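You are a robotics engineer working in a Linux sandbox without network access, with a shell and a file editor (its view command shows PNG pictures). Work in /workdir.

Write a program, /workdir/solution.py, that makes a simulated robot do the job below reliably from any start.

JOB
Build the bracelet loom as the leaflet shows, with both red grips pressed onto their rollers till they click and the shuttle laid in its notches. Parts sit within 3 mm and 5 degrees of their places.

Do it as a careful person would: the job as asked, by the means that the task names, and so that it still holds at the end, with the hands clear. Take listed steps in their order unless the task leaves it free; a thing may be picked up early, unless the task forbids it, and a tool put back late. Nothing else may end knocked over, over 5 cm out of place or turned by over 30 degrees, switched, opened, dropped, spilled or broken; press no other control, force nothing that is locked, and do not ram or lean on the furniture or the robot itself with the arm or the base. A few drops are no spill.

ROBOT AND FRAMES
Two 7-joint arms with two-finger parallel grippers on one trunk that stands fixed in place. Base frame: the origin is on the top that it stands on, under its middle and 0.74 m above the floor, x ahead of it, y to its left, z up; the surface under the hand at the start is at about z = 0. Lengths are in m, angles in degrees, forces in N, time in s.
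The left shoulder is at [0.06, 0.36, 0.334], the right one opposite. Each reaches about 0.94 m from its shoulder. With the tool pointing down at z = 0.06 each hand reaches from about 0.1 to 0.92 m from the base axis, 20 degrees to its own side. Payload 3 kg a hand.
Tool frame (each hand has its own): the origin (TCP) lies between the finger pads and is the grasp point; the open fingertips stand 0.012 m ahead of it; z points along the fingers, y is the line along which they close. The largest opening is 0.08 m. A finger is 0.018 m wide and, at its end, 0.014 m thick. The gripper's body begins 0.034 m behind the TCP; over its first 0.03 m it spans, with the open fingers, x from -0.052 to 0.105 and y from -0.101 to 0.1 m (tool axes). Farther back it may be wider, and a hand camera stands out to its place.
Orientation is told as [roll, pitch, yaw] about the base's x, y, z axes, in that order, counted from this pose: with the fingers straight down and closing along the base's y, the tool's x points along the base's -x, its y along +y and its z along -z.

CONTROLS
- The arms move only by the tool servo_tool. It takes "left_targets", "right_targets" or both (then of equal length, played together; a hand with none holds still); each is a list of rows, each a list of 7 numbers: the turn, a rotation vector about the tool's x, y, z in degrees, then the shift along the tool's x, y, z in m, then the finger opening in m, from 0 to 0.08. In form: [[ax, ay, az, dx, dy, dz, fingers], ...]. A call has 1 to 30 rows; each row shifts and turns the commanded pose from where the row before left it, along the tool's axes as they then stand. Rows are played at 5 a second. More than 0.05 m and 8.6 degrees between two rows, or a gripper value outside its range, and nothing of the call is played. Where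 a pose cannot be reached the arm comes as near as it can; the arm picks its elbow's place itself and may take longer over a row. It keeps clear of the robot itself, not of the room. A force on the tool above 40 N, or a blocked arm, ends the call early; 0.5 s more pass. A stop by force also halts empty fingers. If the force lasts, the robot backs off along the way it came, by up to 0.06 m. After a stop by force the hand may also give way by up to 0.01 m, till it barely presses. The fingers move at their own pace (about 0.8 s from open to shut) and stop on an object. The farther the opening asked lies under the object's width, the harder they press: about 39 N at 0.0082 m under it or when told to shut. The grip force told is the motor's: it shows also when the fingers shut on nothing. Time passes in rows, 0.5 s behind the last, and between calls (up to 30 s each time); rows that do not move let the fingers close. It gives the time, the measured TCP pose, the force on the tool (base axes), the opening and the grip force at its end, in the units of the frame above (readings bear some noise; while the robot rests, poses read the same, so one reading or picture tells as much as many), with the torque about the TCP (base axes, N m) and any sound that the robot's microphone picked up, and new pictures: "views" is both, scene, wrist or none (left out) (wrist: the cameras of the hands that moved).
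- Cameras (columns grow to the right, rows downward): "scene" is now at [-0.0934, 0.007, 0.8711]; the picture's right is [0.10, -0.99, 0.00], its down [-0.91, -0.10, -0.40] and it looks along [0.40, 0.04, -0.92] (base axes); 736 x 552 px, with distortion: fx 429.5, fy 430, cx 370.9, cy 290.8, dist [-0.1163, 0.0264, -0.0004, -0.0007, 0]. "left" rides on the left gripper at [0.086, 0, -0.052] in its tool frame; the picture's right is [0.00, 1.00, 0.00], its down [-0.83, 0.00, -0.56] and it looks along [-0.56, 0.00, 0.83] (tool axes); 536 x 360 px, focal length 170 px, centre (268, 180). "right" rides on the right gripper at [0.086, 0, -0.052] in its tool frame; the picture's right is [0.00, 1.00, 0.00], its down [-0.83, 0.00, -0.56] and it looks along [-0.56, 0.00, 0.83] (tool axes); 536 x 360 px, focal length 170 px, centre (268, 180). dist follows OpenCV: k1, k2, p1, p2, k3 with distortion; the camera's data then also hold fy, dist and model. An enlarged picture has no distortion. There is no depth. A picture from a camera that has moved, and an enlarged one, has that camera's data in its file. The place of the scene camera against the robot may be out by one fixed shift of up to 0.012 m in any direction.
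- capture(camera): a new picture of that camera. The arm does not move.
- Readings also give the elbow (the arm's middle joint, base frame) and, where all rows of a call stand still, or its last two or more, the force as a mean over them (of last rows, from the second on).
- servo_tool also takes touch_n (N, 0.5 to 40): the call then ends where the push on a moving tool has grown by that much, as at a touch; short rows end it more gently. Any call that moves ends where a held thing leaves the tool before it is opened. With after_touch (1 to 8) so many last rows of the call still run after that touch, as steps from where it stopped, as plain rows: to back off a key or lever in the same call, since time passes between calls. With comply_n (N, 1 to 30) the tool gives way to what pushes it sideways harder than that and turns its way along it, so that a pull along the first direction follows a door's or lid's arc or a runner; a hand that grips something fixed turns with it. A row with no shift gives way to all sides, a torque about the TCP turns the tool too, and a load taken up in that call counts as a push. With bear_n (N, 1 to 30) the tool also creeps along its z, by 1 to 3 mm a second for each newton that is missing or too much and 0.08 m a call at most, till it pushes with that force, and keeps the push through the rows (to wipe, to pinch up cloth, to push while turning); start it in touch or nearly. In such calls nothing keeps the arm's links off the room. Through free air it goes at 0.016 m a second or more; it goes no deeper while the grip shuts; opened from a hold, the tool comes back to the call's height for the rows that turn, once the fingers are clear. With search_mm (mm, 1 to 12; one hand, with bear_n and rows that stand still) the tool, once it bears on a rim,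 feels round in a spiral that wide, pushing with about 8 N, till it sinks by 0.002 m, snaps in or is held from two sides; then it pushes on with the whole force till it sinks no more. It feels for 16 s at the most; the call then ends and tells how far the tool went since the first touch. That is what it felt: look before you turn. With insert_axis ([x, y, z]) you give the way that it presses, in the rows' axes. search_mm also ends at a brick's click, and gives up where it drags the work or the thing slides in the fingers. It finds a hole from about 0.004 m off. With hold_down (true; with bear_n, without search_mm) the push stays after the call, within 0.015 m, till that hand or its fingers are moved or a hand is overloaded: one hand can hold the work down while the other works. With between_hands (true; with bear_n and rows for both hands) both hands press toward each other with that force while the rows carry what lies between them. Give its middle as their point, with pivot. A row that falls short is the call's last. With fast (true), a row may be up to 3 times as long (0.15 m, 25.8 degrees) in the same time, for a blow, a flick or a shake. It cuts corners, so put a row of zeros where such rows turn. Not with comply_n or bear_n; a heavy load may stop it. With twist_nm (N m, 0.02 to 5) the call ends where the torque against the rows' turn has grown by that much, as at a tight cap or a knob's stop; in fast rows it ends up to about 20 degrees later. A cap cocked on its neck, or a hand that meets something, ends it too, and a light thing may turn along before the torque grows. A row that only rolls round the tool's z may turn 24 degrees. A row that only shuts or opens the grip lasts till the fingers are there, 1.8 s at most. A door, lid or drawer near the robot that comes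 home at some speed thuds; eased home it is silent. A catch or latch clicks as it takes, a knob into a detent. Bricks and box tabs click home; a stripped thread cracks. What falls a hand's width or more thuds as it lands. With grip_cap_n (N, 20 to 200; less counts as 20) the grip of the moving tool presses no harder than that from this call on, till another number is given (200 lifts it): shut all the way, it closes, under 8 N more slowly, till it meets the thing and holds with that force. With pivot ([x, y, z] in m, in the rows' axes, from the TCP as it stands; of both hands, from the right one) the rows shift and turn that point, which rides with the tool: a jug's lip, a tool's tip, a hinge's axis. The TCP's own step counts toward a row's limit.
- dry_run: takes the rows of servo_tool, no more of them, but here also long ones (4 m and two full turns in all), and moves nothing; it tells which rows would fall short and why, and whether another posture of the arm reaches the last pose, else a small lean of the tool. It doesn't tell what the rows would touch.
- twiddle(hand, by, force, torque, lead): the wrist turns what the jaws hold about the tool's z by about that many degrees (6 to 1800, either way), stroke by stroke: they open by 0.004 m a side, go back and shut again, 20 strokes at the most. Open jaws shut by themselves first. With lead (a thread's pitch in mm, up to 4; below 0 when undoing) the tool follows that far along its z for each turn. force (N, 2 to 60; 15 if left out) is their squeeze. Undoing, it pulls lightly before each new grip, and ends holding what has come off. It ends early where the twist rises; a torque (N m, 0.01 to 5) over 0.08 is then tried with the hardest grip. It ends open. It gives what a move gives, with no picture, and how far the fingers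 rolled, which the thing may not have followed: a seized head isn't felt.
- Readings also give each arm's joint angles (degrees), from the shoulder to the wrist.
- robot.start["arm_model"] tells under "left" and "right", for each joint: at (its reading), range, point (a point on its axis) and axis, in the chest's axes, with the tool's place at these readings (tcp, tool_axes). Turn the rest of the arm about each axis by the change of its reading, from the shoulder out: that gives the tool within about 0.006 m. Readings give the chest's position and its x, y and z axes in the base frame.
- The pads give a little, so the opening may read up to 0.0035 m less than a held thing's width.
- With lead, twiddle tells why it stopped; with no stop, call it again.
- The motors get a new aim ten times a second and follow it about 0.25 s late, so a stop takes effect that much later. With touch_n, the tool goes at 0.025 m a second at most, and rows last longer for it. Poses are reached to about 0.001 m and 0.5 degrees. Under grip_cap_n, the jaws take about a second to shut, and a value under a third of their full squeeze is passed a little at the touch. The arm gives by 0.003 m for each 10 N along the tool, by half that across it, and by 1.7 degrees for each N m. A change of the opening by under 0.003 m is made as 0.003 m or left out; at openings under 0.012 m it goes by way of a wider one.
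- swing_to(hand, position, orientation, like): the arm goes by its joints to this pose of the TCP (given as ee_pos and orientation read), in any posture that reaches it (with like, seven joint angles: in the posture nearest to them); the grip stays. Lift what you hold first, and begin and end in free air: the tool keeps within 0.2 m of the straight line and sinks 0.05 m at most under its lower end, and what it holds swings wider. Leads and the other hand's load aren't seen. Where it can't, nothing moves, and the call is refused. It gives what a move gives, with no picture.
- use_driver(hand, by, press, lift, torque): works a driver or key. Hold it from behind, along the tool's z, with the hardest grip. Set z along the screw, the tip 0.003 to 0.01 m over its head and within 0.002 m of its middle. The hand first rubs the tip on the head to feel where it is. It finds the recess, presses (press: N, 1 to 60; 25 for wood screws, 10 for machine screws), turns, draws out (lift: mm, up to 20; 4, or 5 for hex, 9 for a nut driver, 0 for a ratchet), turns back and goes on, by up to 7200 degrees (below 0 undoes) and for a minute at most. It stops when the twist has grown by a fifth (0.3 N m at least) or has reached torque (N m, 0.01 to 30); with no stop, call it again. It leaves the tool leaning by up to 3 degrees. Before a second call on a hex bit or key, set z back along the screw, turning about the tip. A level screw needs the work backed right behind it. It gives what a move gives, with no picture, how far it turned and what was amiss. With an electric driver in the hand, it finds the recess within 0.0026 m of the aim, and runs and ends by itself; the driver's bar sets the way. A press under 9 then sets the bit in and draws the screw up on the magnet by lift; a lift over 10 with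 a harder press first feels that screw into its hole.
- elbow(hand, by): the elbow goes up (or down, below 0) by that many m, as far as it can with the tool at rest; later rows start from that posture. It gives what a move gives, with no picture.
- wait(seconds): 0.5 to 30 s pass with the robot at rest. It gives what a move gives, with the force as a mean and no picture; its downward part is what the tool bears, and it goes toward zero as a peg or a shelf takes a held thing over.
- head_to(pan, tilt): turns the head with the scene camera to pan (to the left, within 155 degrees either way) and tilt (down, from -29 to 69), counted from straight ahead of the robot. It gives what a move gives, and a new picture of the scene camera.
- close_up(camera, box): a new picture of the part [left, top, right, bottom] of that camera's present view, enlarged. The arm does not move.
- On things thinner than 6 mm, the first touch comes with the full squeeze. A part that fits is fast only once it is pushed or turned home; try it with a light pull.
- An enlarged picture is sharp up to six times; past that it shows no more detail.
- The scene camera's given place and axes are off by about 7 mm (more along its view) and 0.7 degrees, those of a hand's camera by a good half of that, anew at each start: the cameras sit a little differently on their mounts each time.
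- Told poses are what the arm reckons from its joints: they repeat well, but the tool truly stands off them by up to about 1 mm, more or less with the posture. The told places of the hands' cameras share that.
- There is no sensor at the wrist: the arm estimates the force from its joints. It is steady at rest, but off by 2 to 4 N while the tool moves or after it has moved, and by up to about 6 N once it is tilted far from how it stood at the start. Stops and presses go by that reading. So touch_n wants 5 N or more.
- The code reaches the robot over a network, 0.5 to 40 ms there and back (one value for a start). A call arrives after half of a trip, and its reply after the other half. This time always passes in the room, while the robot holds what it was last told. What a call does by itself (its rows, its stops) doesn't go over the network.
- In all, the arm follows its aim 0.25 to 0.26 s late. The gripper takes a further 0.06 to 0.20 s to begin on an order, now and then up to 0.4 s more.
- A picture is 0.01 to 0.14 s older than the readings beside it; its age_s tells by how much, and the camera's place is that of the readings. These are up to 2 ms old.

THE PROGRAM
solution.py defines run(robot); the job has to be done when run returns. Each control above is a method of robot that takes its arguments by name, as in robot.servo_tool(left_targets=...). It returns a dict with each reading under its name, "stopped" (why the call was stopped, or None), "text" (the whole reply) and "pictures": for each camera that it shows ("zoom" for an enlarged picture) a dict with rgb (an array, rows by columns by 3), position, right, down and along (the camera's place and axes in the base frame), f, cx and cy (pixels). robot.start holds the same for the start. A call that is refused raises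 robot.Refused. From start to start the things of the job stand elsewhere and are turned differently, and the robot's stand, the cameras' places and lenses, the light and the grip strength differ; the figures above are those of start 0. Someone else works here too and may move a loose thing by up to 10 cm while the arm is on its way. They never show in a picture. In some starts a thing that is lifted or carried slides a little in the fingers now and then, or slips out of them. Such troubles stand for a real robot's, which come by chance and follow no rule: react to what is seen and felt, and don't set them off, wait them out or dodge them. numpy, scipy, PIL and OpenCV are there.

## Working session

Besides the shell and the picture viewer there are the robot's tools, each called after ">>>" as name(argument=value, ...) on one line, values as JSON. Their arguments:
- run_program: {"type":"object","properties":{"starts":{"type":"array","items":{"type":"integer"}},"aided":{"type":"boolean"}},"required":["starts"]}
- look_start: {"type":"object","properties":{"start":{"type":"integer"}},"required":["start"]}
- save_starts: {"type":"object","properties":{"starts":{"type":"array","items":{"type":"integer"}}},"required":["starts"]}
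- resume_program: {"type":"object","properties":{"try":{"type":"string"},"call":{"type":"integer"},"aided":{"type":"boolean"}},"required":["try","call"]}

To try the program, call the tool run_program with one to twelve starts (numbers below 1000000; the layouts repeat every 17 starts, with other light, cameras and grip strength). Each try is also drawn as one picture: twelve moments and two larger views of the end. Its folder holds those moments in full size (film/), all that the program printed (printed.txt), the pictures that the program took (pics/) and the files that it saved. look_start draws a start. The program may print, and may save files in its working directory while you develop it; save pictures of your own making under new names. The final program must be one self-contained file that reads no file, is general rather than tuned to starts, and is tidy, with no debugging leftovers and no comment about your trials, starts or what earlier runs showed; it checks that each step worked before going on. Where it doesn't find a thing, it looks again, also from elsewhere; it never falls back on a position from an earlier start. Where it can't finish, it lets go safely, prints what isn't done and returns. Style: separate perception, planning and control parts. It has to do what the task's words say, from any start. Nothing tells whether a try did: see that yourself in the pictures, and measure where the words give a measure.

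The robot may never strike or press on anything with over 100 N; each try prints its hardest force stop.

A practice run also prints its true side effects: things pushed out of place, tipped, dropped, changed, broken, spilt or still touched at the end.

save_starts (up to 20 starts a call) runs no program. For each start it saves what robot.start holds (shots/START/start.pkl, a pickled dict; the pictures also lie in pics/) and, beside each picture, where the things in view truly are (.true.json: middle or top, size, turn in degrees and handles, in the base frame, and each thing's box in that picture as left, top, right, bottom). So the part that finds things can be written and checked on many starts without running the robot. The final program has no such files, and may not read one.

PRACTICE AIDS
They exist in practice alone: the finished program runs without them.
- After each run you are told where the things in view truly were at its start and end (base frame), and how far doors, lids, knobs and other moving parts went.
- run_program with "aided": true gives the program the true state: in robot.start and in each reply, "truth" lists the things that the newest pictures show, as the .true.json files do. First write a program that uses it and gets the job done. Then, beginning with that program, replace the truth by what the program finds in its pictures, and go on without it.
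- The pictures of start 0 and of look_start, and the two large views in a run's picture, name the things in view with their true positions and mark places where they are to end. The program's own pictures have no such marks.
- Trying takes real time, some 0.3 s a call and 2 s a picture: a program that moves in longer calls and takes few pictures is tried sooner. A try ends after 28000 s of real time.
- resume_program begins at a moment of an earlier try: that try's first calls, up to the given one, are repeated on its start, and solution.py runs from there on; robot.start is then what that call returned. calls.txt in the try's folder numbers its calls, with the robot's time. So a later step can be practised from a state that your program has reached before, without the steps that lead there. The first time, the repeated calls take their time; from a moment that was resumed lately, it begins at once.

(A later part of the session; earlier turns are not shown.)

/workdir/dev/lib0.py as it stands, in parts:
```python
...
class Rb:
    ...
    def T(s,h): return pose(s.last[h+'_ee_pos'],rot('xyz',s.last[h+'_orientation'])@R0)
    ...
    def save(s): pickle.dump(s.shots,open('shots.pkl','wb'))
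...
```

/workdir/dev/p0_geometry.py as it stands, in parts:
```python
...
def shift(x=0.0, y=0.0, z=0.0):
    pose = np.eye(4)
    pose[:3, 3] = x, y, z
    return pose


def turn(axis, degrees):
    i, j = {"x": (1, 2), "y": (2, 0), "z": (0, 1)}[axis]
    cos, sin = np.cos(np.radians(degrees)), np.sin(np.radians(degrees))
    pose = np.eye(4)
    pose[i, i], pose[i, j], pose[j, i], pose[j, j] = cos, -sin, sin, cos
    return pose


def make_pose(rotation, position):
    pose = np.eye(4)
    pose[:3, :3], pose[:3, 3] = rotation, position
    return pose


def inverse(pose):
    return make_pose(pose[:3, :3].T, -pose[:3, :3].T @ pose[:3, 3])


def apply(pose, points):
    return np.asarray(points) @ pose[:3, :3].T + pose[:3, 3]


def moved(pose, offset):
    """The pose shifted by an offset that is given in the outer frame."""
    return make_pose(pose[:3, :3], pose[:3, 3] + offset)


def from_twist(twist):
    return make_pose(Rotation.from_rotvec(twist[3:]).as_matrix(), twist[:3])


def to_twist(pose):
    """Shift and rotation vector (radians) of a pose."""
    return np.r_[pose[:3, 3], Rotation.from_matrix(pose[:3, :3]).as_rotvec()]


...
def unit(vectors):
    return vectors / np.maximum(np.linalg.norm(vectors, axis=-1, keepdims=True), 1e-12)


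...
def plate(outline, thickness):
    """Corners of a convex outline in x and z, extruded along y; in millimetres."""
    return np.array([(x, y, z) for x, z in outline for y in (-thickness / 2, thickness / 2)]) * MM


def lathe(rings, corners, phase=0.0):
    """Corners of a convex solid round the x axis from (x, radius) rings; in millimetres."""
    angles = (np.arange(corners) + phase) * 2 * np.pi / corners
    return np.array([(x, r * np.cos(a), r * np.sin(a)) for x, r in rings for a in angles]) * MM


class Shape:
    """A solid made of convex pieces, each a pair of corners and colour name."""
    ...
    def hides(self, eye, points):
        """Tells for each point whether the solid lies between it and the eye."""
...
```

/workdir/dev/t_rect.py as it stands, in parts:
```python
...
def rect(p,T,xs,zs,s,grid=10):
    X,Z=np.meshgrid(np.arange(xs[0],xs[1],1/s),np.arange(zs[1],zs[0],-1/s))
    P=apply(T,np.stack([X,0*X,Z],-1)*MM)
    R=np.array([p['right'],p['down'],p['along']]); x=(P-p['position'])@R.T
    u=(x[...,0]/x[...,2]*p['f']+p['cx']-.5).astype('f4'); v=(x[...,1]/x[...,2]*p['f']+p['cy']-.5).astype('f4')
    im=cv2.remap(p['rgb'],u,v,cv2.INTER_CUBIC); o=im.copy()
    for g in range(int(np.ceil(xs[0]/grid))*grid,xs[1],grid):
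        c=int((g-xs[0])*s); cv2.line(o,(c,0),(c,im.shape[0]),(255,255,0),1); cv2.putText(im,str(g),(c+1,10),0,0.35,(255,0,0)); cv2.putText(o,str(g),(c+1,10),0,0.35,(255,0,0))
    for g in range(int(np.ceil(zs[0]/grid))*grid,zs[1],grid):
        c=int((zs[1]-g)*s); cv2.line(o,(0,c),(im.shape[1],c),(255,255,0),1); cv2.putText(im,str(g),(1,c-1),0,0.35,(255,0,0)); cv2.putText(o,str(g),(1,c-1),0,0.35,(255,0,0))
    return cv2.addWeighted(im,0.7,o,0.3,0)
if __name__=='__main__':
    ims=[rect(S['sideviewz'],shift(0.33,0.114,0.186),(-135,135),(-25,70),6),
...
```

View /tmp/a.png

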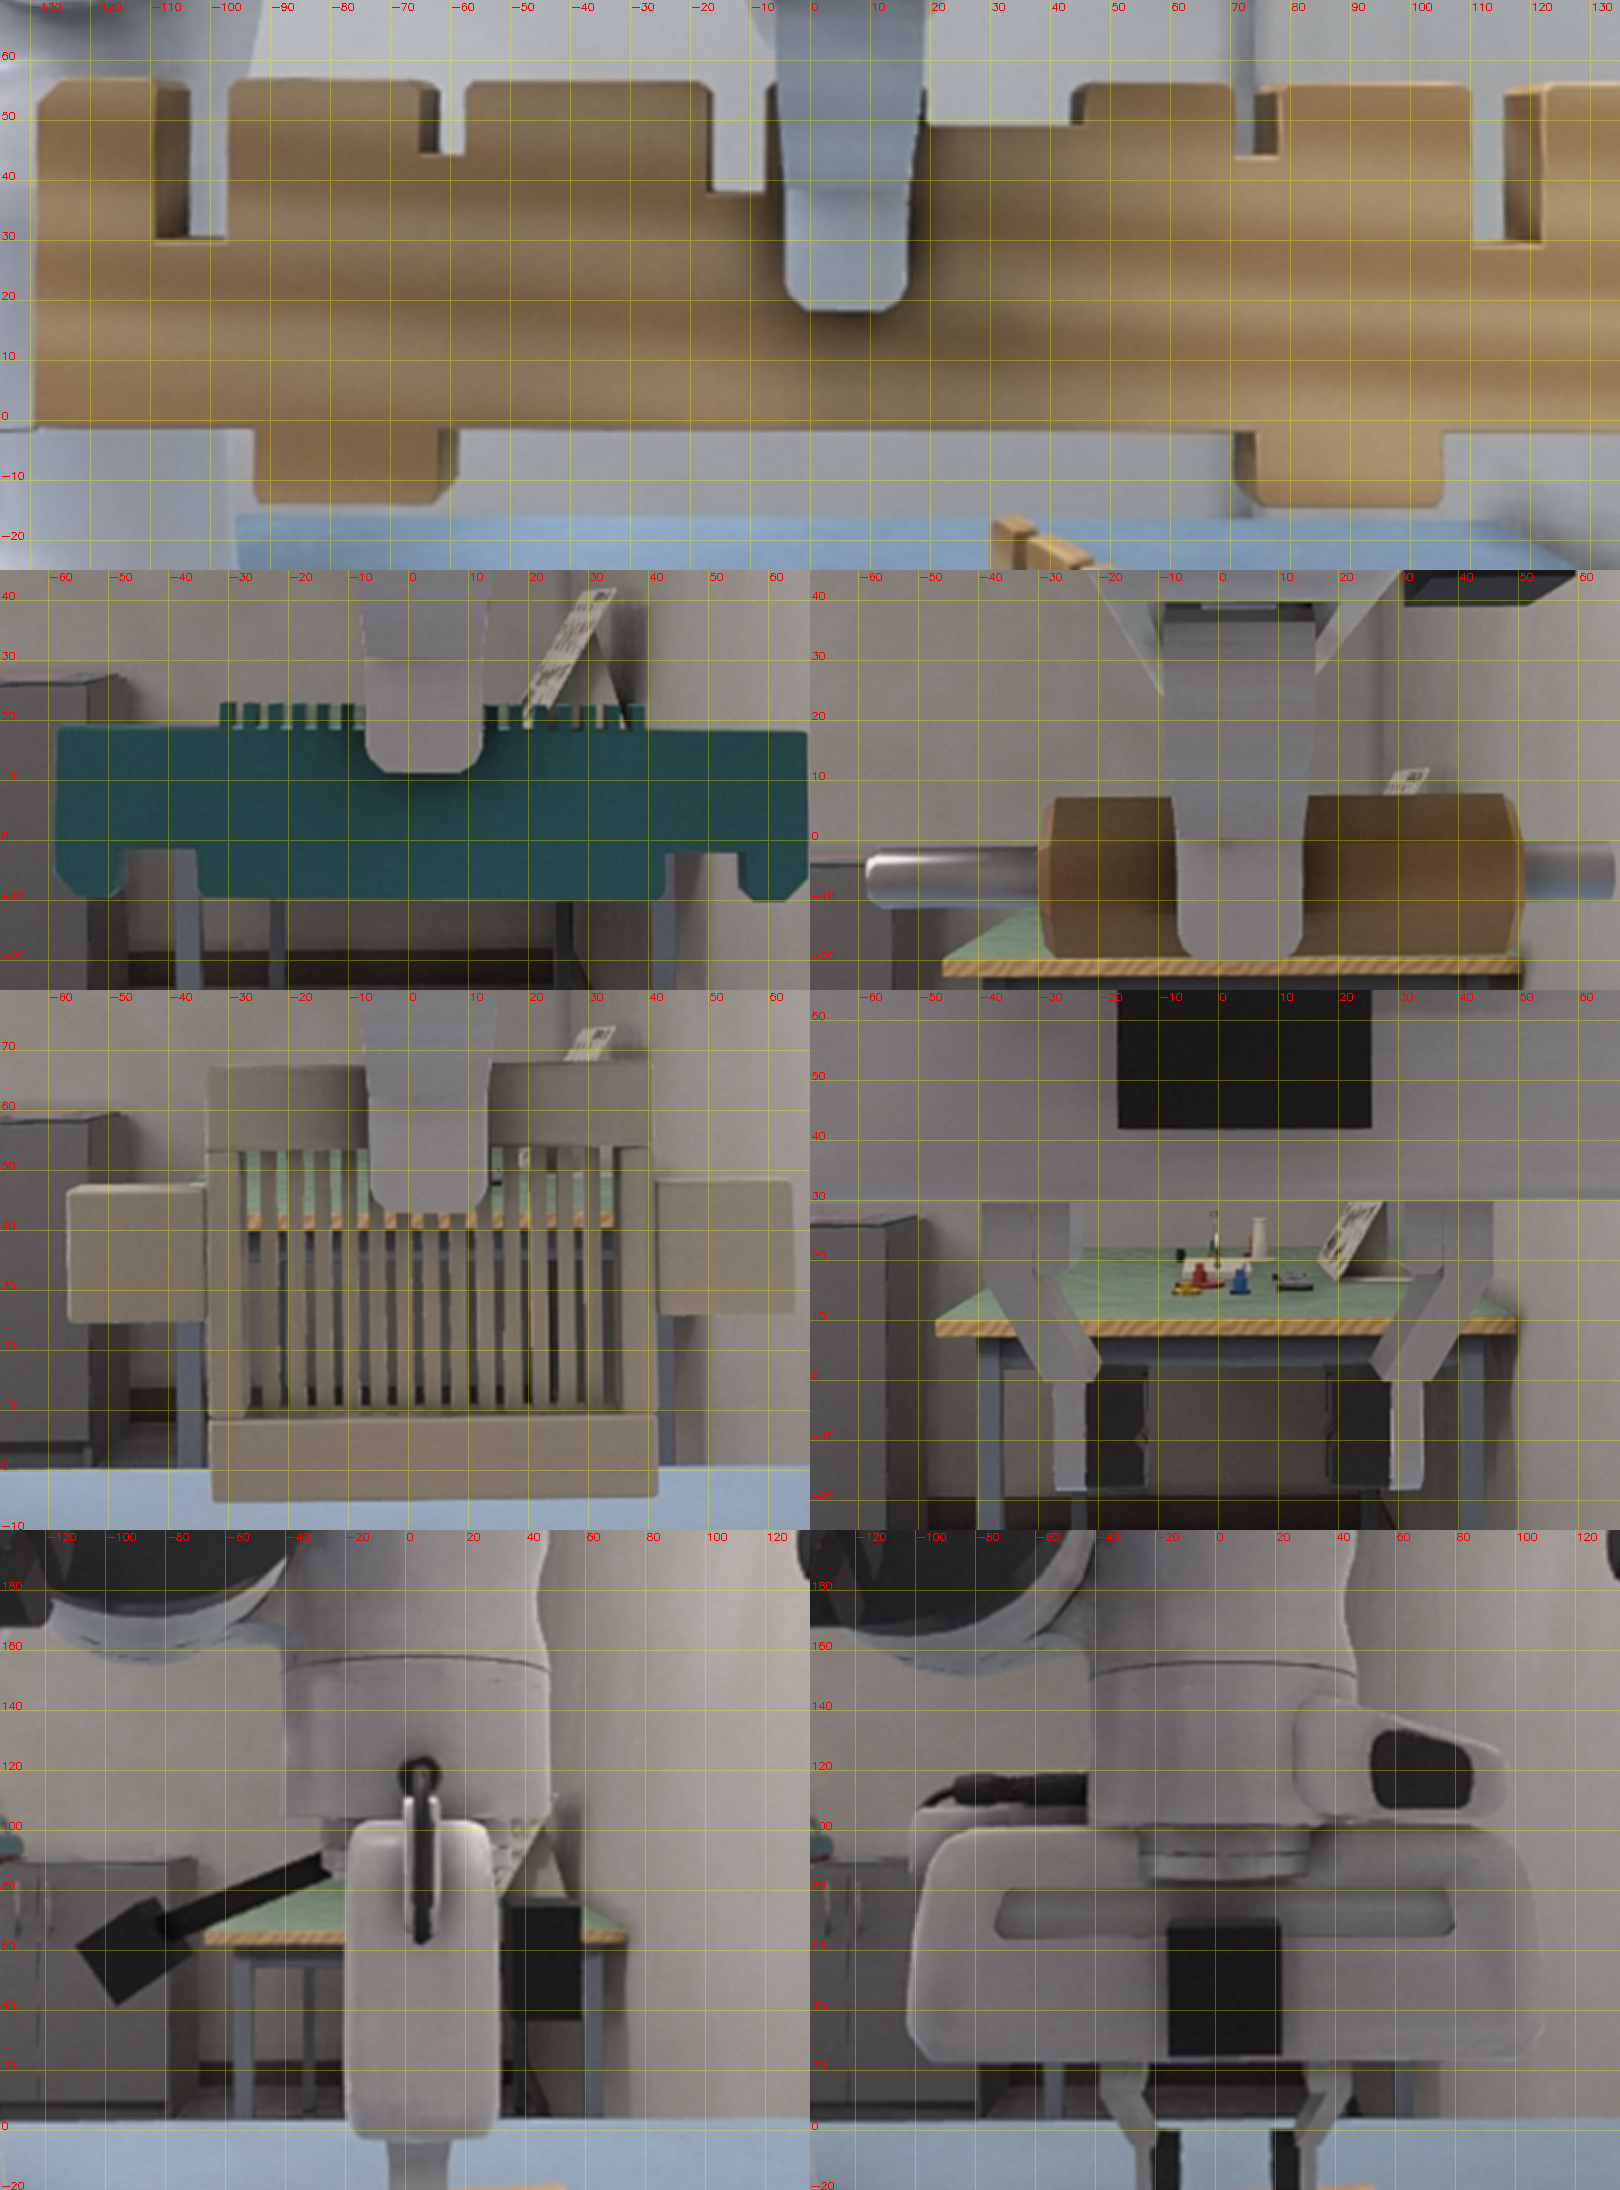

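```bash
cd /workdir && cat > dev/p1_models.py <<'E'


# ======================================================================================
# Models: the kit, the loom that the leaflet shows, and the robot
# ======================================================================================

BASE_TOP = 22
SIDE_Y = 45
SIDE_TOP = 56
TENON_X, TENON_DEPTH = 80, 12
AXLE_RADIUS, AXLE_TIP, AXLE_TAIL = 5, 68, -53
# The cuts in a side's upper edge, in millimetres: middle, width and height of the floor.
ROLLER_CUTS = ((-105, 11.5, 30), (105, 11.5, 30))
COMB_CUTS = ((-65, 7.2, 44), (65, 7.2, 44))
HEDDLE_CUT = (-18, 9.4, 38)
SHUTTLE_CUT = (25, 26.2, 49)


def base_shape():
    inner, outer, half = SIDE_Y - 6.6, SIDE_Y + 6.6, 15.6
    heights = (9, BASE_TOP)
    pieces = [box((-140, 140), (-66, 66), (0, 9))]
    pieces += [box((-140, 140), ys, heights) for ys in ((-66, -outer), (-inner, inner), (outer, 66))]
    pieces += [box(xs, ys, heights) for ys in ((-outer, -inner), (inner, outer)) for xs in (
        (-140, -TENON_X - half), (half - TENON_X, TENON_X - half), (TENON_X + half, 140))]
    return Shape([(piece, "brown") for piece in pieces], bevel=0.5 * MM)


def side_shape():
    cuts = sorted([*ROLLER_CUTS, *COMB_CUTS, HEDDLE_CUT, SHUTTLE_CUT])
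    walls = [-130, *(x + sign * width / 2 for x, width, _ in cuts for sign in (-1, 1)), 130]
    pieces = [box((-130, 130), (-6, 6), (0, 30))]
    pieces += [box((x - width / 2, x + width / 2), (-6, 6), (30, floor))
               for x, width, floor in cuts if floor > 30]
    for left, right in zip(walls[::2], walls[1::2]):
        a, b = (4 if abs(wall) == 130 else 1.3 for wall in (left, right))
        pieces.append(plate([(left, 30), (right, 30), (left, SIDE_TOP - a), (left + a, SIDE_TOP),
                             (right - b, SIDE_TOP), (right, SIDE_TOP - b)], 12))
    for x in (-TENON_X, TENON_X):
        pieces.append(plate([(x + sign * half, z) for sign in (-1, 1)
                             for half, z in ((15, 0), (15, -9), (13.5, -TENON_DEPTH))], 12))
    return Shape([(piece, "wood") for piece in pieces], bevel=0.5 * MM)


def roller_shape():
    drum = lathe([(-38, 12), (-36, 14), (36, 14), (38, 12)], 8, phase=0.5)
    long_end = lathe([(38, AXLE_RADIUS), (AXLE_TIP - 2, AXLE_RADIUS), (AXLE_TIP, 3.6)], 16)
    short_end = lathe([(AXLE_TAIL, AXLE_RADIUS), (-38, AXLE_RADIUS)], 16)
    return Shape([(drum, "wood"), (long_end, "steel"), (short_end, "steel")])


def grip_shape():
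    """The bore opens toward +x; the origin lies in the middle of the ribbed ring."""
    return Shape([(lathe([(-7, 16.2), (7, 16.2)], 24), "red"),
                  (lathe([(-14, 12), (-11, 14.8), (-7, 14.8)], 24), "red")])


def comb_shape():
    pieces = [box((-62, 62), (-3, 3), (8, 28)), box((-35, 35), (-3, 3), (28, 32)),
              plate([(s * x, z) for s in (-1, 1) for x, z in ((38.4, 8), (38.4, 1.5), (37, 0))], 6)]
    hook = ((51.6, 8), (51.6, 2.5), (54, 0), (58.5, 0), (62, 3.5), (62, 8))
    pieces += [plate([(sign * x, z) for x, z in hook], 6) for sign in (-1, 1)]
    return Shape([(piece, "teal") for piece in pieces], bevel=0.3 * MM)


def heddle_shape():
    pieces = [box((-37, 37), (-4, 4), (0, 72)), box((-60, -37), (-4, 4), (30, 52)),
              box((37, 60), (-4, 4), (30, 52))]
    return Shape([(piece, "white") for piece in pieces], bevel=0.5 * MM)


def shuttle_shape():
    prong = ((31, 0), (65, 0), (75, 7), (75, 12), (31, 12))
    pieces = [(np.array([(sx * x, sy * y, z) for x, y in prong for z in (-2.5, 2.5)]) * MM, "wood")
              for sx in (-1, 1) for sy in (-1, 1)]
    yarn = lathe([(-31, 12.5), (31, 12.5)], 16) * (1, 1, 8.6 / 12.5)
    return Shape(pieces + [(yarn, "pink")])


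def leaflet_shape():
    """A leaning board with a white margin; the origin is the middle of its foot."""
    margin = [box((-210, 210), (0, 2), zs) for zs in ((0, 8), (289, 297))]
    margin += [box(xs, (0, 2), (8, 289)) for xs in ((-210, -202), (202, 210))]
    pieces = [(piece, "white") for piece in margin] + [(box((-202, 202), (0, 2), (8, 289)), "any")]
    return Shape([(apply(turn("x", -27), piece), colour) for piece, colour in pieces])
E
cat > dev/p2_perception.py <<'E'


# ======================================================================================
# Perception
# ======================================================================================

def ramp(value, start, end):
    """Runs from 0 at start to 1 at end."""
    return np.clip((value - start) / (end - start), 0, 1)


def log_colour(rgb):
    """Log brightness and two log colour ratios; shade leaves the ratios nearly alone."""
    logs = np.log(rgb.astype(np.float32) + 4)
    red, green, blue = logs[..., 0], logs[..., 1], logs[..., 2]
    return np.stack([np.log(rgb @ np.float32([0.3, 0.55, 0.15]) + 8), red - green, blue - green], -1)


class Frame:
    """A pose relative to a parent, which is another frame, a hand's name or None."""

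    def __init__(self, local, parent=None):
        self.local, self.parent = local, parent

    def pose(self, tools=None):
        if self.parent is None:
            return self.local
        outer = tools[self.parent] if isinstance(self.parent, str) else self.parent.pose(tools)
        return outer @ self.local

    def chain(self):
        return [self] + (self.parent.chain() if isinstance(self.parent, Frame) else [])
E
cat > dev/t_col2.py <<'E'
for f in ('p0_geometry','p1_models','p2_perception'): exec(open(f'dev/{f}.py').read())
import pickle
from PIL import Image
tiles=[]
def hist(im):
    L=log_colour(cv2.GaussianBlur(im,(0,0),1)); br=L[...,2]-L[...,1]
    m=(br>np.percentile(br,80))&(br<np.percentile(br,97))
    L-=np.median(L[m],axis=0)
    g=cv2.morphologyEx(im,cv2.MORPH_GRADIENT,np.ones((5,5),'u1')).max(-1)<22
    o=np.full((500,500,3),255,'u1')
    for k in np.arange(-2,2.01,.25):
        c=(0,0,0) if k==0 else (220,220,220)
        cv2.line(o,(int(170+k*200),0),(int(170+k*200),500),c); cv2.line(o,(0,int(150-k*200)),(500,int(150-k*200)),c)
    return o,(170+L[g][:,1]*200).astype(int).clip(0,499),(150-L[g][:,2]*200).astype(int).clip(0,499),im[g]
def tile(ims):
    o=None
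    for im in ims:
        b,u,v,c=hist(im)
        if o is None: o=b
        o[v,u]=c
    return o[:420]
st=[pickle.load(open(f'shots/{s}/start.pkl','rb')) for s in range(17)]
S={}
for run in ('003_start0','004_start0'):
  for p in pickle.load(open(f'runs/{run}/shots.pkl','rb')): S[p['name']]=p['rgb']
Image.fromarray(np.hstack([tile([s['pictures'][c]['rgb'] for s in st for c in('scene','left','right')]),
 tile([S[k] for k in 'L0 Lz0 Lz1 Rz0 Rz1 sideabove sideheld1 comb_held heddle_held roller_held grip_held grip_above roller_above'.split()]),
 tile([np.array(Image.open(f'runs/002_start8/{k}.png')) for k in 'sides combs base shuttle grip'.split()])])).save('/tmp/a.png')
E
python3 dev/t_col2.py
```

```text
(no output)
```

View /tmp/a.png

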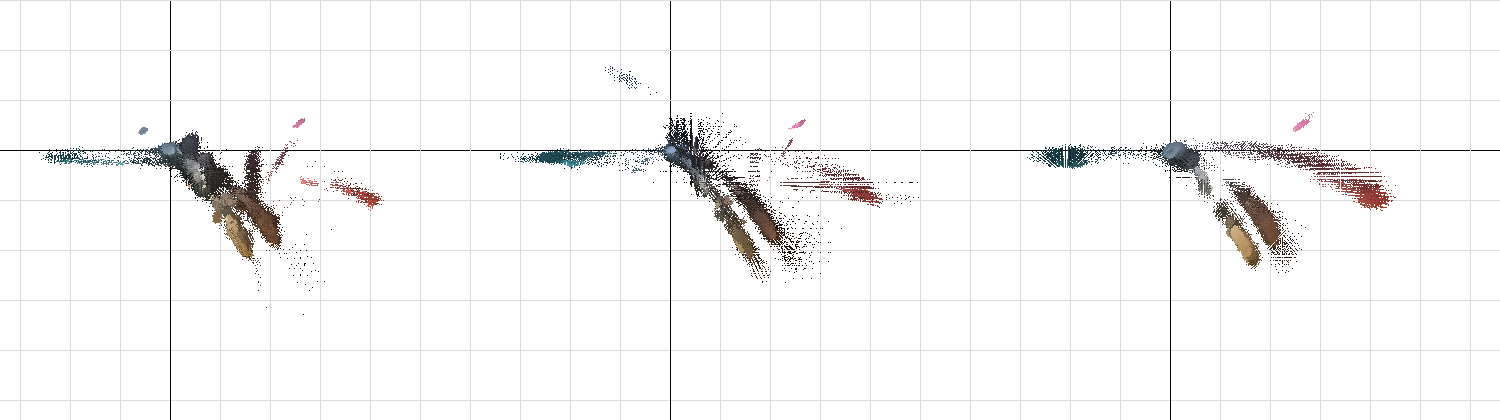

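```bash
cd /workdir && cat > dev/p1b_robot.py <<'E'


HANDS = ("left", "right")
OTHER = {"left": "right", "right": "left"}
FINGERS_DOWN = turn("y", 180)
WIDEST = 0.08
SHOULDERS = {"left": np.array([0.06, 0.36, 0.334]), "right": np.array([0.06, -0.36, 0.334])}
JOINT_SIGNS = {"left": np.array([-1, 1, -1, 1, -1, 1, -1]), "right": np.ones(7)}
JOINT_LOW = np.array([-164, -99, -164, 6, -164, -33, -209])
JOINT_HIGH = np.array([164, 99, 164, 174, 164, 179, 119])
UPPER_ARM = np.array([0.0825, 0, 0.316])
FOREARM = np.array([-0.0825, 0, 0.384])
WRIST = np.array([-0.088, 0, 0.207])
HAND_CAMERA = shift(0.086, 0, -0.052) @ turn("y", -34.3) @ turn("z", 90)

FINGER = Shape([(piece, "any") for piece in (
    np.vstack([box((-9, 9), (0, 14), (-8, 8.5)), box((-5.5, 5.5), (0, 14), (12,))]),
    np.vstack([box((-9, 9), (7, 15), (-8,)), box((-10.5, 10.5), (13, 26), (-24,))]),
    box((-10.5, 10.5), (12, 26), (-38, -24)))])
PALM = Shape([(piece, "any") for piece in (
    np.vstack([box((-17, 17), (-96, 96), (-37.5,)), box((-22, 22), (-103, 103), (-44, -85)),
               box((-32, 32), (-30, 30), (-55, -100))]),
    box((-52, -28), (-18, 18), (-82, -44)))])
CAMERA_BODY = Shape([(apply(HAND_CAMERA, box((-15, 15), (-13, 13), (-25, 1))), "any"),
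                     (plate([(30, -100), (30, -88), (90, -62), (90, -76)], 12), "any")])
TRUNK = Shape([(box((-100, 20), (-55, 55), (0, 70)), "any"),
               (box((-120, 65), (-30, 30), (70, 125)), "any"),
               (box((-100, 10), (-25, 25), (125, 900)), "any")])
# Balls that fill the arm's links: the joint that carries one, its place there and its radius.
ARM_BALLS = (
    (-1, (-0.04, 0, -0.28), 0.11), (-1, (0, 0, -0.2), 0.07), (-1, (0, 0, -0.14), 0.07),
    (-1, (0, 0, -0.07), 0.08), (1, (0, 0.065, 0), 0.07), (1, (0, -0.065, 0), 0.07),
    (1, (0, 0, 0.08), 0.08), (1, (0, 0, 0.16), 0.065), (2, (0.02, 0, 0.24), 0.07),
    (3, (0, 0.05, 0), 0.065), (3, (0, -0.05, 0), 0.065), (3, (-0.07, 0, 0.08), 0.065),
    (4, (0, 0, -0.22), 0.06), (4, (0, 0, -0.14), 0.065), (4, (0, 0, -0.07), 0.065),
    (4, (0, 0.06, 0), 0.06), (4, (0, -0.06, 0), 0.06), (5, (0, 0, 0), 0.055),
    (5, (-0.088, 0, -0.04), 0.055), (5, (-0.088, 0, 0.02), 0.05), (5, (-0.088, 0, 0.07), 0.05),
    (6, (0, 0.065, -0.115), 0.035), (6, (0, -0.065, -0.115), 0.035))
BALL_RADII = np.array([radius for _, _, radius in ARM_BALLS])
STAND_BALLS, ELBOW_BALLS, WRIST_BALLS = slice(0, 8), slice(8, None), slice(15, None)


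def joint_frames(hand, joints):
    """The frame behind each joint; the last one is the tool's."""
    angles = JOINT_SIGNS[hand] * joints
    links = (SHOULDERS[hand], (0, 0, 0), (0, 0, 0), UPPER_ARM, FOREARM, (0, 0, 0), WRIST)
    frames, pose = [], np.eye(4)
    for link, axis, angle in zip(links, "zyzyzyz", angles):
        pose = pose @ shift(*link) @ turn(axis, angle)
        frames.append(pose)
    return frames


def arm_balls(hand, frames):
    carriers = frames + [shift(*SHOULDERS[hand])]
    return np.array([apply(carriers[joint], place) for joint, place, _ in ARM_BALLS])


def finger_solids(tool, opening):
    return [(FINGER, tool @ turn("z", side) @ shift(y=opening / 2)) for side in (0, 180)]


def postures(hand, tool):
    """Joint angles that put the tool at a pose, for each value of the last joint on a grid."""
    def about(axis, radians):
        return Rotation.from_rotvec(np.outer(radians, np.eye(3)[axis])).as_matrix()

    signs = JOINT_SIGNS[hand]
    q7 = np.radians(np.tile(np.arange(JOINT_LOW[6], JOINT_HIGH[6], 2.0), 2)) * signs[6]
    wrist_axes = tool[:3, :3] @ about(2, -q7)
    shoulder = (SHOULDERS[hand] - tool[:3, 3]) @ wrist_axes - WRIST
    upper, fore = np.linalg.norm(UPPER_ARM), np.linalg.norm(FOREARM)
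    bend = (dot(shoulder, shoulder) - upper ** 2 - fore ** 2) / (2 * upper * fore)
    q4 = np.arccos(bend.clip(-1, 1)) + np.arcsin(UPPER_ARM[0] / upper) - np.arcsin(FOREARM[0] / fore)
    from_forearm = -about(1, -q4) @ UPPER_ARM - FOREARM
    sin5 = -shoulder[:, 1] / from_forearm[:, 0]
    q5 = np.arcsin(sin5.clip(-1, 1))
    q5[len(q5) // 2:] = np.pi - q5[len(q5) // 2:]
    q6 = (np.arctan2(from_forearm[:, 0] * np.cos(q5), from_forearm[:, 2])
          - np.arctan2(shoulder[:, 0], shoulder[:, 2]))
    axes = wrist_axes @ about(1, -q6) @ about(2, -q5) @ about(1, -q4)
    found = []
    for side in (1, -1):
        q1 = np.arctan2(side * axes[:, 1, 2], side * axes[:, 0, 2])
        q2 = side * np.arccos(axes[:, 2, 2].clip(-1, 1))
        q3 = np.arctan2(side * axes[:, 2, 1], -side * axes[:, 2, 0])
        joints = np.degrees(np.stack([q1, q2, q3, q4, q5, q6, q7], axis=1)) * signs
        joints = (joints - JOINT_LOW) % 360 + JOINT_LOW
        found.append(joints[(abs(bend) < 1) & (abs(sin5) < 1) & (joints < JOINT_HIGH).all(axis=1)])
    return np.vstack(found)


@dataclass
class RobotState:
    """Joint angles, tool pose and finger opening of each hand."""
    joints: dict
    tools: dict
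    openings: dict
E
cat > dev/p2_perception.py <<'E'


# ======================================================================================
# Perception
# ======================================================================================

# A colour is a stroke in the plane of log(red/green) and log(blue/green), counted from the
# table's colour: its two ends and its width.
COLOURS = {
    "wood": ((0.29, -0.35), (0.47, -0.70), 0.10),
    "brown": ((0.36, -0.20), (0.62, -0.55), 0.10),
    "red": ((0.75, -0.14), (1.25, -0.26), 0.17),
    "pink": ((0.55, 0.06), (0.75, 0.17), 0.14),
    "teal": ((-0.32, -0.03), (-0.85, -0.04), 0.18),
    "white": ((0.14, -0.16), (0.24, -0.29), 0.09),
    "steel": ((0.0, 0.0), (0.2, -0.15), 0.15),
    "any": ((0.0, 0.0), (0.1, 0.0), 10.0),
}
# How far a pose may be off before a fit: along its own x, y, z in mm, then round them in degrees.
ON_TABLE = (10, 10, 0.3, 0.05, 0.05, 5)
FREE = (10, 10, 10, 5, 5, 5)
HAND_MOUNT, SCENE_MOUNT = (5, 5, 5, 0.6, 0.6, 0.6), (8, 8, 12, 0.8, 0.8, 0.8)
ARM_PLAY = (0.4, 0.4, 0.4, 0.04, 0.04, 0.04)


def ramp(value, start, end):
    """Runs from 0 at start to 1 at end."""
    return np.clip((value - start) / (end - start), 0, 1)


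def chroma(rgb):
    logs = np.log(rgb.astype(np.float32) + 4)
    return logs[..., ::2] - logs[..., 1:2]


def table_chroma(rgb):
    """The table is the bluest large thing in view, which gives a camera's colour cast."""
    values = chroma(cv2.GaussianBlur(rgb, (0, 0), 2)).reshape(-1, 2)
    blueness = values[:, 1] - values[:, 0]
    low, high = np.percentile(blueness, (82, 97))
    return np.median(values[(blueness >= low) & (blueness <= high)], axis=0)


class Frame:
    """A pose relative to a parent, which is another frame, a hand's name or None."""

    def __init__(self, local, parent=None):
        self.local, self.parent = local, parent

    def pose(self, tools=None):
        if self.parent is None:
            return self.local
        outer = tools[self.parent] if self.parent in HANDS else self.parent.pose(tools)
        return outer @ self.local

    def chain(self):
        return [self] + (self.parent.chain() if isinstance(self.parent, Frame) else [])


class Body(Frame):
    """A frame that carries a shape."""

    def __init__(self, shape, local=None, parent=None):
        super().__init__(local, parent)
        self.shape = shape


class View:
    """A picture without distortion, with its camera and the robot's state at that moment."""

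    def __init__(self, picture, mount, cast, state):
        rgb = picture["rgb"]
        self.focal = picture["f"]
        self.centre = np.array([picture["cx"], picture["cy"]]) - 0.5
        if picture.get("dist") is not None:
            pinhole = np.diag([self.focal, self.focal, 1.0])
            pinhole[:2, 2] = self.centre
            lens = pinhole.copy()
            lens[1, 1] = picture["fy"]
            rgb = cv2.undistort(rgb, lens, np.asarray(picture["dist"], float), None, pinhole)
        self.image = cv2.GaussianBlur(rgb.astype(np.float32), (0, 0), 0.8)
        self.size = np.array(rgb.shape[1::-1])
        axes = np.array([picture["right"], picture["down"], picture["along"]]).T
        self.told = make_pose(Rotation.from_matrix(axes).as_matrix(), picture["position"])
        self.mount, self.play, self.state = mount, Frame(np.eye(4)), state
        self._chroma, self._likeness = chroma(self.image) - cast, {}
        self.covered = self._robot_mask()

    def pose(self):
        return self.told @ self.play.local @ self.mount.local

    def project(self, points):
        seen = apply(inverse(self.pose()), points)
        return seen[..., :2] / np.maximum(seen[..., 2:], 1e-3) * self.focal + self.centre

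    def on_plane(self, pixels, height):
        """Where the rays through pixels meet a level plane."""
        camera, flat = self.pose(), (np.asarray(pixels) - self.centre) / self.focal
        rays = np.concatenate([flat, np.ones_like(flat[..., :1])], axis=-1) @ camera[:3, :3].T
        return camera[:3, 3] + rays * (height - camera[2, 3]) / np.minimum(rays[..., 2:], -1e-6)

    def likeness(self, colour):
        """How much each pixel looks like a colour, from 0 to 1."""
        if colour not in self._likeness:
            start, end, width = (np.float32(value) for value in COLOURS[colour])
            stroke, offset = end - start, self._chroma - start
            share = np.clip(offset @ stroke / (stroke @ stroke), 0, 1)
            miss = np.linalg.norm(offset - share[..., None] * stroke, axis=-1)
            self._likeness[colour] = ramp(miss, width, width / 2).astype(np.float32)
        return self._likeness[colour]

    def outline(self, corners):
        return cv2.convexHull(self.project(corners).clip(-1e4, 1e4).astype(np.float32))[:, 0]

    def _robot_mask(self):
        """Pixels that show the robot rather than the table."""
        mask = np.zeros(self.size[::-1], np.uint8)
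        to_camera = inverse(self.pose())
        for hand in HANDS:
            balls = arm_balls(hand, joint_frames(hand, self.state.joints[hand]))
            for ball, radius in zip(apply(to_camera, balls)[1:], BALL_RADII[1:]):
                if ball[2] > 1.5 * radius:
                    corners = apply(self.pose(), ball + radius * ROUND)
                    cv2.fillConvexPoly(mask, self.outline(corners).round().astype(np.int32), 1)
        return mask

    def gripper_solids(self):
        tools, openings = self.state.tools, self.state.openings
        return [solid for hand in HANDS
                for solid in [(PALM, tools[hand]), *finger_solids(tools[hand], openings[hand])]]


ROUND = unit(box((-1, 0, 1), (-1, 0, 1), (-1, 0, 1)))


class Edges:
    """The edges of a body that a view should show, and the evidence for them in the picture."""

    STEP = 0.75

    def __init__(self, view, body, others):
        self.view, self.body = view, body
        shape, pose = body.shape, body.pose(view.state.tools)
        eye = view.pose()[:3, 3]
        sight = unit(apply(inverse(pose), eye) - shape.edge_points)
        first, second = shape.edge_normals
        facing = np.stack([dot(first, sight), dot(second, sight)])
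        rim = facing.prod(axis=0) < 0
        crease = (facing.min(axis=0) > 0.15) & (dot(first, second) < 0.3)
        across = np.cross(shape.edge_directions, sight)
        chosen = (rim | crease) & (np.linalg.norm(across, axis=1) > 0.25)
        across = unit(across * np.sign(dot(across, first + second))[:, None])
        inset = (first + second) / (1 + dot(first, second))[:, None]
        points = shape.edge_points + rim[:, None] * shape.bevel * (across - inset)

        world = apply(pose, shape.edge_points)
        pixels = view.project(world)
        chosen &= ((pixels > 4) & (pixels < view.size - 5)).all(axis=1)
        index = np.flatnonzero(chosen)
        self.expected = max(1, np.count_nonzero(rim[index]))
        index = index[view.covered[tuple(pixels[index].round().astype(int).T[::-1])] == 0]
        solids = [(other.shape, other.pose(view.state.tools)) for other in others if other is not body]
        for solid, place in [(shape, pose), *solids, *view.gripper_solids()]:
            local = inverse(place)
            index = index[~solid.hides(apply(local, eye), apply(local, world[index]))]
        self.points, self.across, self.rim = points[index], across[index], rim[index]
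        self.directions, self.colours = shape.edge_directions[index], shape.edge_colours[index]

    def scan(self, reach):
        """Scores, along the normal of each edge point, how much the picture looks like that edge."""
        view, pose = self.view, self.body.pose(self.view.state.tools)
        self.world = apply(pose, self.points)
        self.seen = apply(inverse(view.pose()), self.world)
        self.scale = view.focal / np.maximum(self.seen[:, 2], 0.01)
        self.pixels = view.project(self.world)
        along = unit(view.project(apply(pose, self.points + MM * self.directions)) - self.pixels)
        outward = view.project(apply(pose, self.points + MM * self.across)) - self.pixels
        self.normals = unit(outward - along * dot(outward, along)[:, None])
        self.reach = np.clip(reach * self.scale, 2, 50)
        count = int(self.reach.max() / self.STEP) + 8
        self.offsets = np.arange(-count, count + 1) * self.STEP
        grid = np.float32(self.pixels[:, None] + self.offsets[:, None] * self.normals[:, None])

        def sample(image):
            return cv2.remap(image, grid, None, cv2.INTER_LINEAR, borderMode=cv2.BORDER_REPLICATE)

        profile = sample(view.image)
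        self.slope = np.linalg.norm(gaussian_filter1d(profile, 1.2, axis=1, order=1), axis=-1)
        contrast = self.slope / (gaussian_filter1d(profile.mean(axis=-1), 4, axis=1) + 40)
        likeness = np.zeros(grid.shape[:2], np.float32)
        for colour in np.unique(self.colours):
            likeness[self.colours == colour] = sample(view.likeness(colour))[self.colours == colour]
        likeness = gaussian_filter1d(likeness, 1.5, axis=1)
        inside, outside = np.roll(likeness, 5, axis=1), np.roll(likeness, -5, axis=1)
        plausible = inside * np.where(self.rim[:, None], 1 - 0.5 * outside, 0.5 * outside)
        peaks = (self.slope >= np.roll(self.slope, 1, 1)) & (self.slope > np.roll(self.slope, -1, 1))
        peaks &= np.abs(self.offsets) <= self.reach[:, None]
        self.scores = peaks * plausible * contrast ** 2 / (contrast ** 2 + 0.025 ** 2)

    def match(self, expected):
        """Offset in pixels and score of the best edge near an expected offset, for each point."""
        nearness = np.exp(-2 * ((self.offsets - expected[:, None]) / self.reach[:, None]) ** 2)
        best = (self.scores * nearness).argmax(axis=1).clip(1, len(self.offsets) - 2)
        rows = np.arange(len(best))
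        before, at, after = (self.slope[rows, best + k] for k in (-1, 0, 1))
        fine = 0.5 * (after - before) / np.maximum(2 * at - before - after, 1e-6)
        return self.offsets[best] + self.STEP * fine.clip(-1, 1), self.scores[rows, best]

    def jacobians(self):
        """How each point moves along its normal when one of the frames under it is moved."""
        view = self.view
        depth = -dot(self.normals, self.seen[:, :2] / self.seen[:, 2:])
        pull = np.c_[self.normals, depth] * self.scale[:, None]
        camera = -np.c_[pull, np.cross(self.seen, pull)]
        found = {view.mount: camera, view.play: camera}
        for frame in self.body.chain():
            pose = frame.pose(view.state.tools)
            local = pull @ view.pose()[:3, :3].T @ pose[:3, :3]
            found[frame] = np.c_[local, np.cross(apply(inverse(pose), self.world), local)]
        return found


def visible_edges(views, bodies, others):
    edges = [Edges(view, body, others) for view in views for body in bodies]
    return [edge for edge in edges if len(edge.points) > 3]


def fit(views, bodies, spreads, others=(), reaches=(5 * MM, 2.5 * MM, 1.2 * MM, 0.8 * MM)):
    """Adjusts frames until the edges of the bodies lie on the edges in the pictures.

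    spreads tells for each frame to adjust how far it may be off; others may hide the bodies.
    """
    columns = {frame: slice(6 * k, 6 * k + 6) for k, frame in enumerate(spreads)}
    before = [inverse(frame.local) for frame in spreads]
    units = np.repeat([MM, np.radians(1)], 3)
    stiffness = np.concatenate([(np.array(spread) * units) ** -2.0 for spread in spreads.values()])
    for reach in reaches:
        terms = []
        for edges in visible_edges(views, bodies, others):
            edges.scan(reach)
            jacobian = np.zeros((len(edges.points), len(stiffness)))
            for frame, block in edges.jacobians().items():
                if frame in columns:
                    jacobian[:, columns[frame]] = block
            terms.append((edges, jacobian))
        drift = np.concatenate([to_twist(back @ frame.local) for back, frame in zip(before, spreads)])
        step = np.zeros(len(stiffness))
        for tolerance in (1.0, 0.6, 0.4, 0.3):
            normal, gradient = np.diag(stiffness), -stiffness * drift
            for edges, jacobian in terms:
                expected = jacobian @ step
                offsets, scores = edges.match(expected)
                variance = 8 * (0.3 ** 2 + (0.12 * MM * edges.scale) ** 2)
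                miss = (offsets - expected) / (tolerance * edges.reach)
                weighted = jacobian.T * (scores ** 2 / variance / (1 + miss ** 2) ** 2)
                normal, gradient = normal + weighted @ jacobian, gradient + weighted @ offsets
            step = np.linalg.solve(normal, gradient)
        for frame, column in columns.items():
            frame.local = frame.local @ from_twist(step[column])


def agreement(views, body, others=()):
    """The share of a body's visible outline that the pictures bear out, from 0 to 1."""
    found = total = 0.0
    for edges in visible_edges(views, [body], others):
        edges.scan(0.8 * MM)
        found += ramp(edges.scores.max(axis=1), 0.1, 0.4)[edges.rim].sum()
        total += np.count_nonzero(edges.rim)
    return found / (total + 4)
E
cat > dev/common.py <<'E'
import pickle,json,time,sys,glob,os
for f in sorted(glob.glob('/workdir/dev/p[0-9]*.py')): exec(compile(open(f).read(),f,'exec'))
from PIL import Image
np.set_printoptions(suppress=True,linewidth=200,precision=3)
def tw(T): t=to_twist(T); return np.r_[t[:3]*1000,np.degrees(t[3:])].round(2)
def overlay(view,bodies,others=(),s=2,reach=0.001):
    im=cv2.resize(view.image.clip(0,255).astype('u1'),None,fx=s,fy=s,interpolation=cv2.INTER_CUBIC)
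    for e in visible_edges([view],bodies,others):
        e.scan(reach); o,sc=e.match(np.zeros(len(e.points)))
        for p,c,r in zip(e.pixels,sc,e.rim):
            cv2.circle(im,tuple((((p+.5)*s-.5)*4).round().astype(int).tolist()),3,((0,255,0) if r else (0,255,255)) if c>.25 else (255,0,0) if r else (255,128,0),-1,cv2.LINE_AA,2)
    return im
def grid(ims,cols,out='/tmp/a.png'):
    h=max(i.shape[0] for i in ims); w=max(i.shape[1] for i in ims); rows=-(-len(ims)//cols)
    W=np.zeros((h*rows,w*cols,3),'u1')
    for k,i in enumerate(ims): W[k//cols*h:k//cols*h+i.shape[0],k%cols*w:k%cols*w+i.shape[1]]=i
    Image.fromarray(W).save(out)
E
cat > dev/t_cal.py <<'E'
exec(open('dev/common.py').read())
st=pickle.load(open('shots/0/start.pkl','rb'))
for h in HANDS:
    m=st['arm_model'][h]; T=joint_frames(h,np.array(m['at']))[-1]; print(T[:3,3],m['tcp'])
    t=time.time(); P=postures(h,T); print(len(P),time.time()-t,P[np.abs(P-m['at']).sum(1).argmin()],max(np.abs(joint_frames(h,q)[-1]-T).max() for q in P))
S={}
for run in ('003_start0','004_start0'):
  for p in pickle.load(open(f'runs/{run}/shots.pkl','rb')): S[p['name']]=p
mounts={c:Frame(np.eye(4)) for c in('left','right','scene')}
casts={c:table_chroma(st['pictures'][c]['rgb']) for c in mounts}
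def V(n,op=(0.08,0.08)):
    p=S[n]; v=View(p,mounts[p['cam']],casts[p['cam']],RobotState({h:np.array([0,-90,0,10,0,0,0.]) for h in HANDS},{'left':p['TL'],'right':p['TR']},dict(zip(HANDS,op))))
    return v
base=Body(base_shape(),shift(.225,.032,0)@turn('z',176))
views=[V(n) for n in 'Lz0 Lz1 Lz2 Lz3 Lz4 Rz0 Rz1 Rz2 Sz'.split()]
t=time.time()
sp={base:(10,10,.01,.01,.01,5),mounts['left']:HAND_MOUNT,mounts['right']:HAND_MOUNT,mounts['scene']:SCENE_MOUNT}
fit(views,[base],sp,reaches=(.025,.012,.006,.003))
fit(views,[base],{**sp,**{v.play:ARM_PLAY for v in views}})
print(time.time()-t,tw(base.local))
for c in mounts: print(c,tw(mounts[c].local))
for v in views: print(tw(v.play.local),agreement([v],base))
def resid(views,body,others=(),reach=.0015):
    D={}
    for e in visible_edges(views,[body],others):
        e.scan(reach); o,sc=e.match(np.zeros(len(e.points))); J=e.jacobians()[body][:,:3]
        for p,d,j,oo,s,r in zip(e.points,e.directions,J,o,sc,e.rim):
            if s>.2 and np.abs(d).max()>.99:
                k=np.abs(d).argmax(); key=tuple('*' if i==k else int(round(abs(p[i])*1000)) if i<2 and body.sym[i] else int(round(p[i]*1000)) for i in range(3))
                ax=[i for i in range(3) if i!=k]; i=ax[np.abs(j[ax]).argmax()]
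                D.setdefault((str(key),'xyz'[i],bool(r)),[]).append((p[i]+oo/j[i])*1000*(np.sign(p[i]) if i<2 and body.sym[i] else 1))
    print('; '.join(f"{k[0]}{k[1]}{'R' if k[2] else 'c'}={np.median(v):.2f}±{np.std(v):.1f}({len(v)})".replace("'",'').replace(' ','') for k,v in sorted(D.items()) if len(v)>=4))
base.sym=(1,1)
if __name__=='__main__':
    resid(views,base)
    grid([overlay(views[k],[base]) for k in (0,-1)],2)
E
python3 dev/t_cal.py
```

```text
[0.564 0.271 0.263] [0.5636, 0.2713, -0.0707]
100 0.0008351802825927734 [ 9.615 74.523  0.692 73.599 -1.433 31.851 11.   ] 0.41425781633507064
[ 0.524 -0.212  0.318] [0.5245, -0.2119, -0.0158]
120 0.00061798095703125 [17.986 62.329 -0.517 88.795  0.869 28.789 17.   ] 0.4143036259218773
0.6594748497009277 [225.81  31.88  -0.    -0.02   0.   175.45]
left [-2.11  2.45  1.39 -0.52 -0.13 -0.  ]
right [ 5.51  2.5   8.51  0.26  0.07 -0.03]
scene [-9.61 12.93  1.22  1.52  0.21 -0.07]
[-0.24 -0.02  0.09  0.   -0.01  0.  ] 0.9837071326065692
[ 0.25  0.18  0.04 -0.01  0.    0.  ] 0.9861399601796738
[-0.1   0.03  0.2  -0.   -0.   -0.  ] 0.9681251636449841
[ 0.12 -0.38 -0.3   0.02  0.01  0.  ] 0.9893385121520136
[-0.03  0.19 -0.03 -0.02  0.01 -0.01] 0.9870922612208947
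[-0.2  -0.03  0.05 -0.    0.   -0.  ] 0.9858254541324664
[-0.17  0.26  0.08 -0.01 -0.01 -0.  ] 0.98502397870684
[ 0.36 -0.23 -0.13  0.01  0.01  0.01] 0.9874859328497024
[ 0.  0.  0.  0. -0. -0.] 0.9186017000222508
(*,38,22)yR=39.27±0.3(480); (*,52,22)yc=50.88±0.6(244); (*,66,22)yR=65.96±0.1(3184); (140,*,0)xR=139.63±0.4(53); (140,*,22)xc=140.82±0.7(43); (140,*,22)xR=139.94±0.1(975); (140,*,22)zR=21.90±0.2(176); (64,*,22)xc=65.63±0.0(18); (64,*,22)xR=65.23±0.4(263); (96,*,22)xc=94.63±0.6(189); (96,*,22)xR=96.52±0.1(18)
```

```bash
cd /workdir && sed -i 's/@ wrist_axes - WRIST/@ wrist_axes + WRIST/' dev/p1b_robot.py && cat > dev/t_cal2.py <<'E'
__name__='x'
exec(open('dev/t_cal.py').read())
def rect(v,T,xs,ys,s):
    X,Y=np.meshgrid(np.arange(xs[0],xs[1],1/s),np.arange(ys[1],ys[0],-1/s))
    g=np.float32(v.project(apply(T,np.stack([X,Y,0*X],-1)*MM)))
    im=cv2.remap(v.image,g,None,cv2.INTER_CUBIC); im=(im*170/np.percentile(im,90)).clip(0,255).astype('u1'); o=im.copy()
    for g in range(-200,200,5):
        c=int((g-xs[0])*s); cv2.line(o,(c,0),(c,999),(255,255,0),1); c=int((ys[1]-g)*s); cv2.line(o,(0,c),(9999,c),(255,255,0),1)
    im=cv2.addWeighted(im,0.75,o,0.25,0)
    for g in range(-200,200,10):
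        cv2.putText(im,str(g),(int((g-xs[0])*s)+1,10),0,0.35,(255,255,255)); cv2.putText(im,str(g),(1,int((ys[1]-g)*s)-1),0,0.35,(255,255,255))
    return im
T=base.local@shift(z=.022)
grid([rect(views[k],T,xs,ys,8) for k in (0,7,8) for xs in((-102,-58),(58,102)) for ys in((33,57),(-57,-33))],4)
E
python3 dev/t_cal2.py | head -4
```

```text
[0.564 0.271 0.263] [0.5636, 0.2713, -0.0707]
100 0.001960277557373047 [-29.505  -1.768  39.392 131.037   1.342  50.301   9.   ] 7.347421282499766e-15
[ 0.524 -0.212  0.318] [0.5245, -0.2119, -0.0158]
100 0.0006909370422363281 [ 12.512  -9.384   5.03  131.45    0.922  57.811  17.   ] 2.4839071771642907e-15
```

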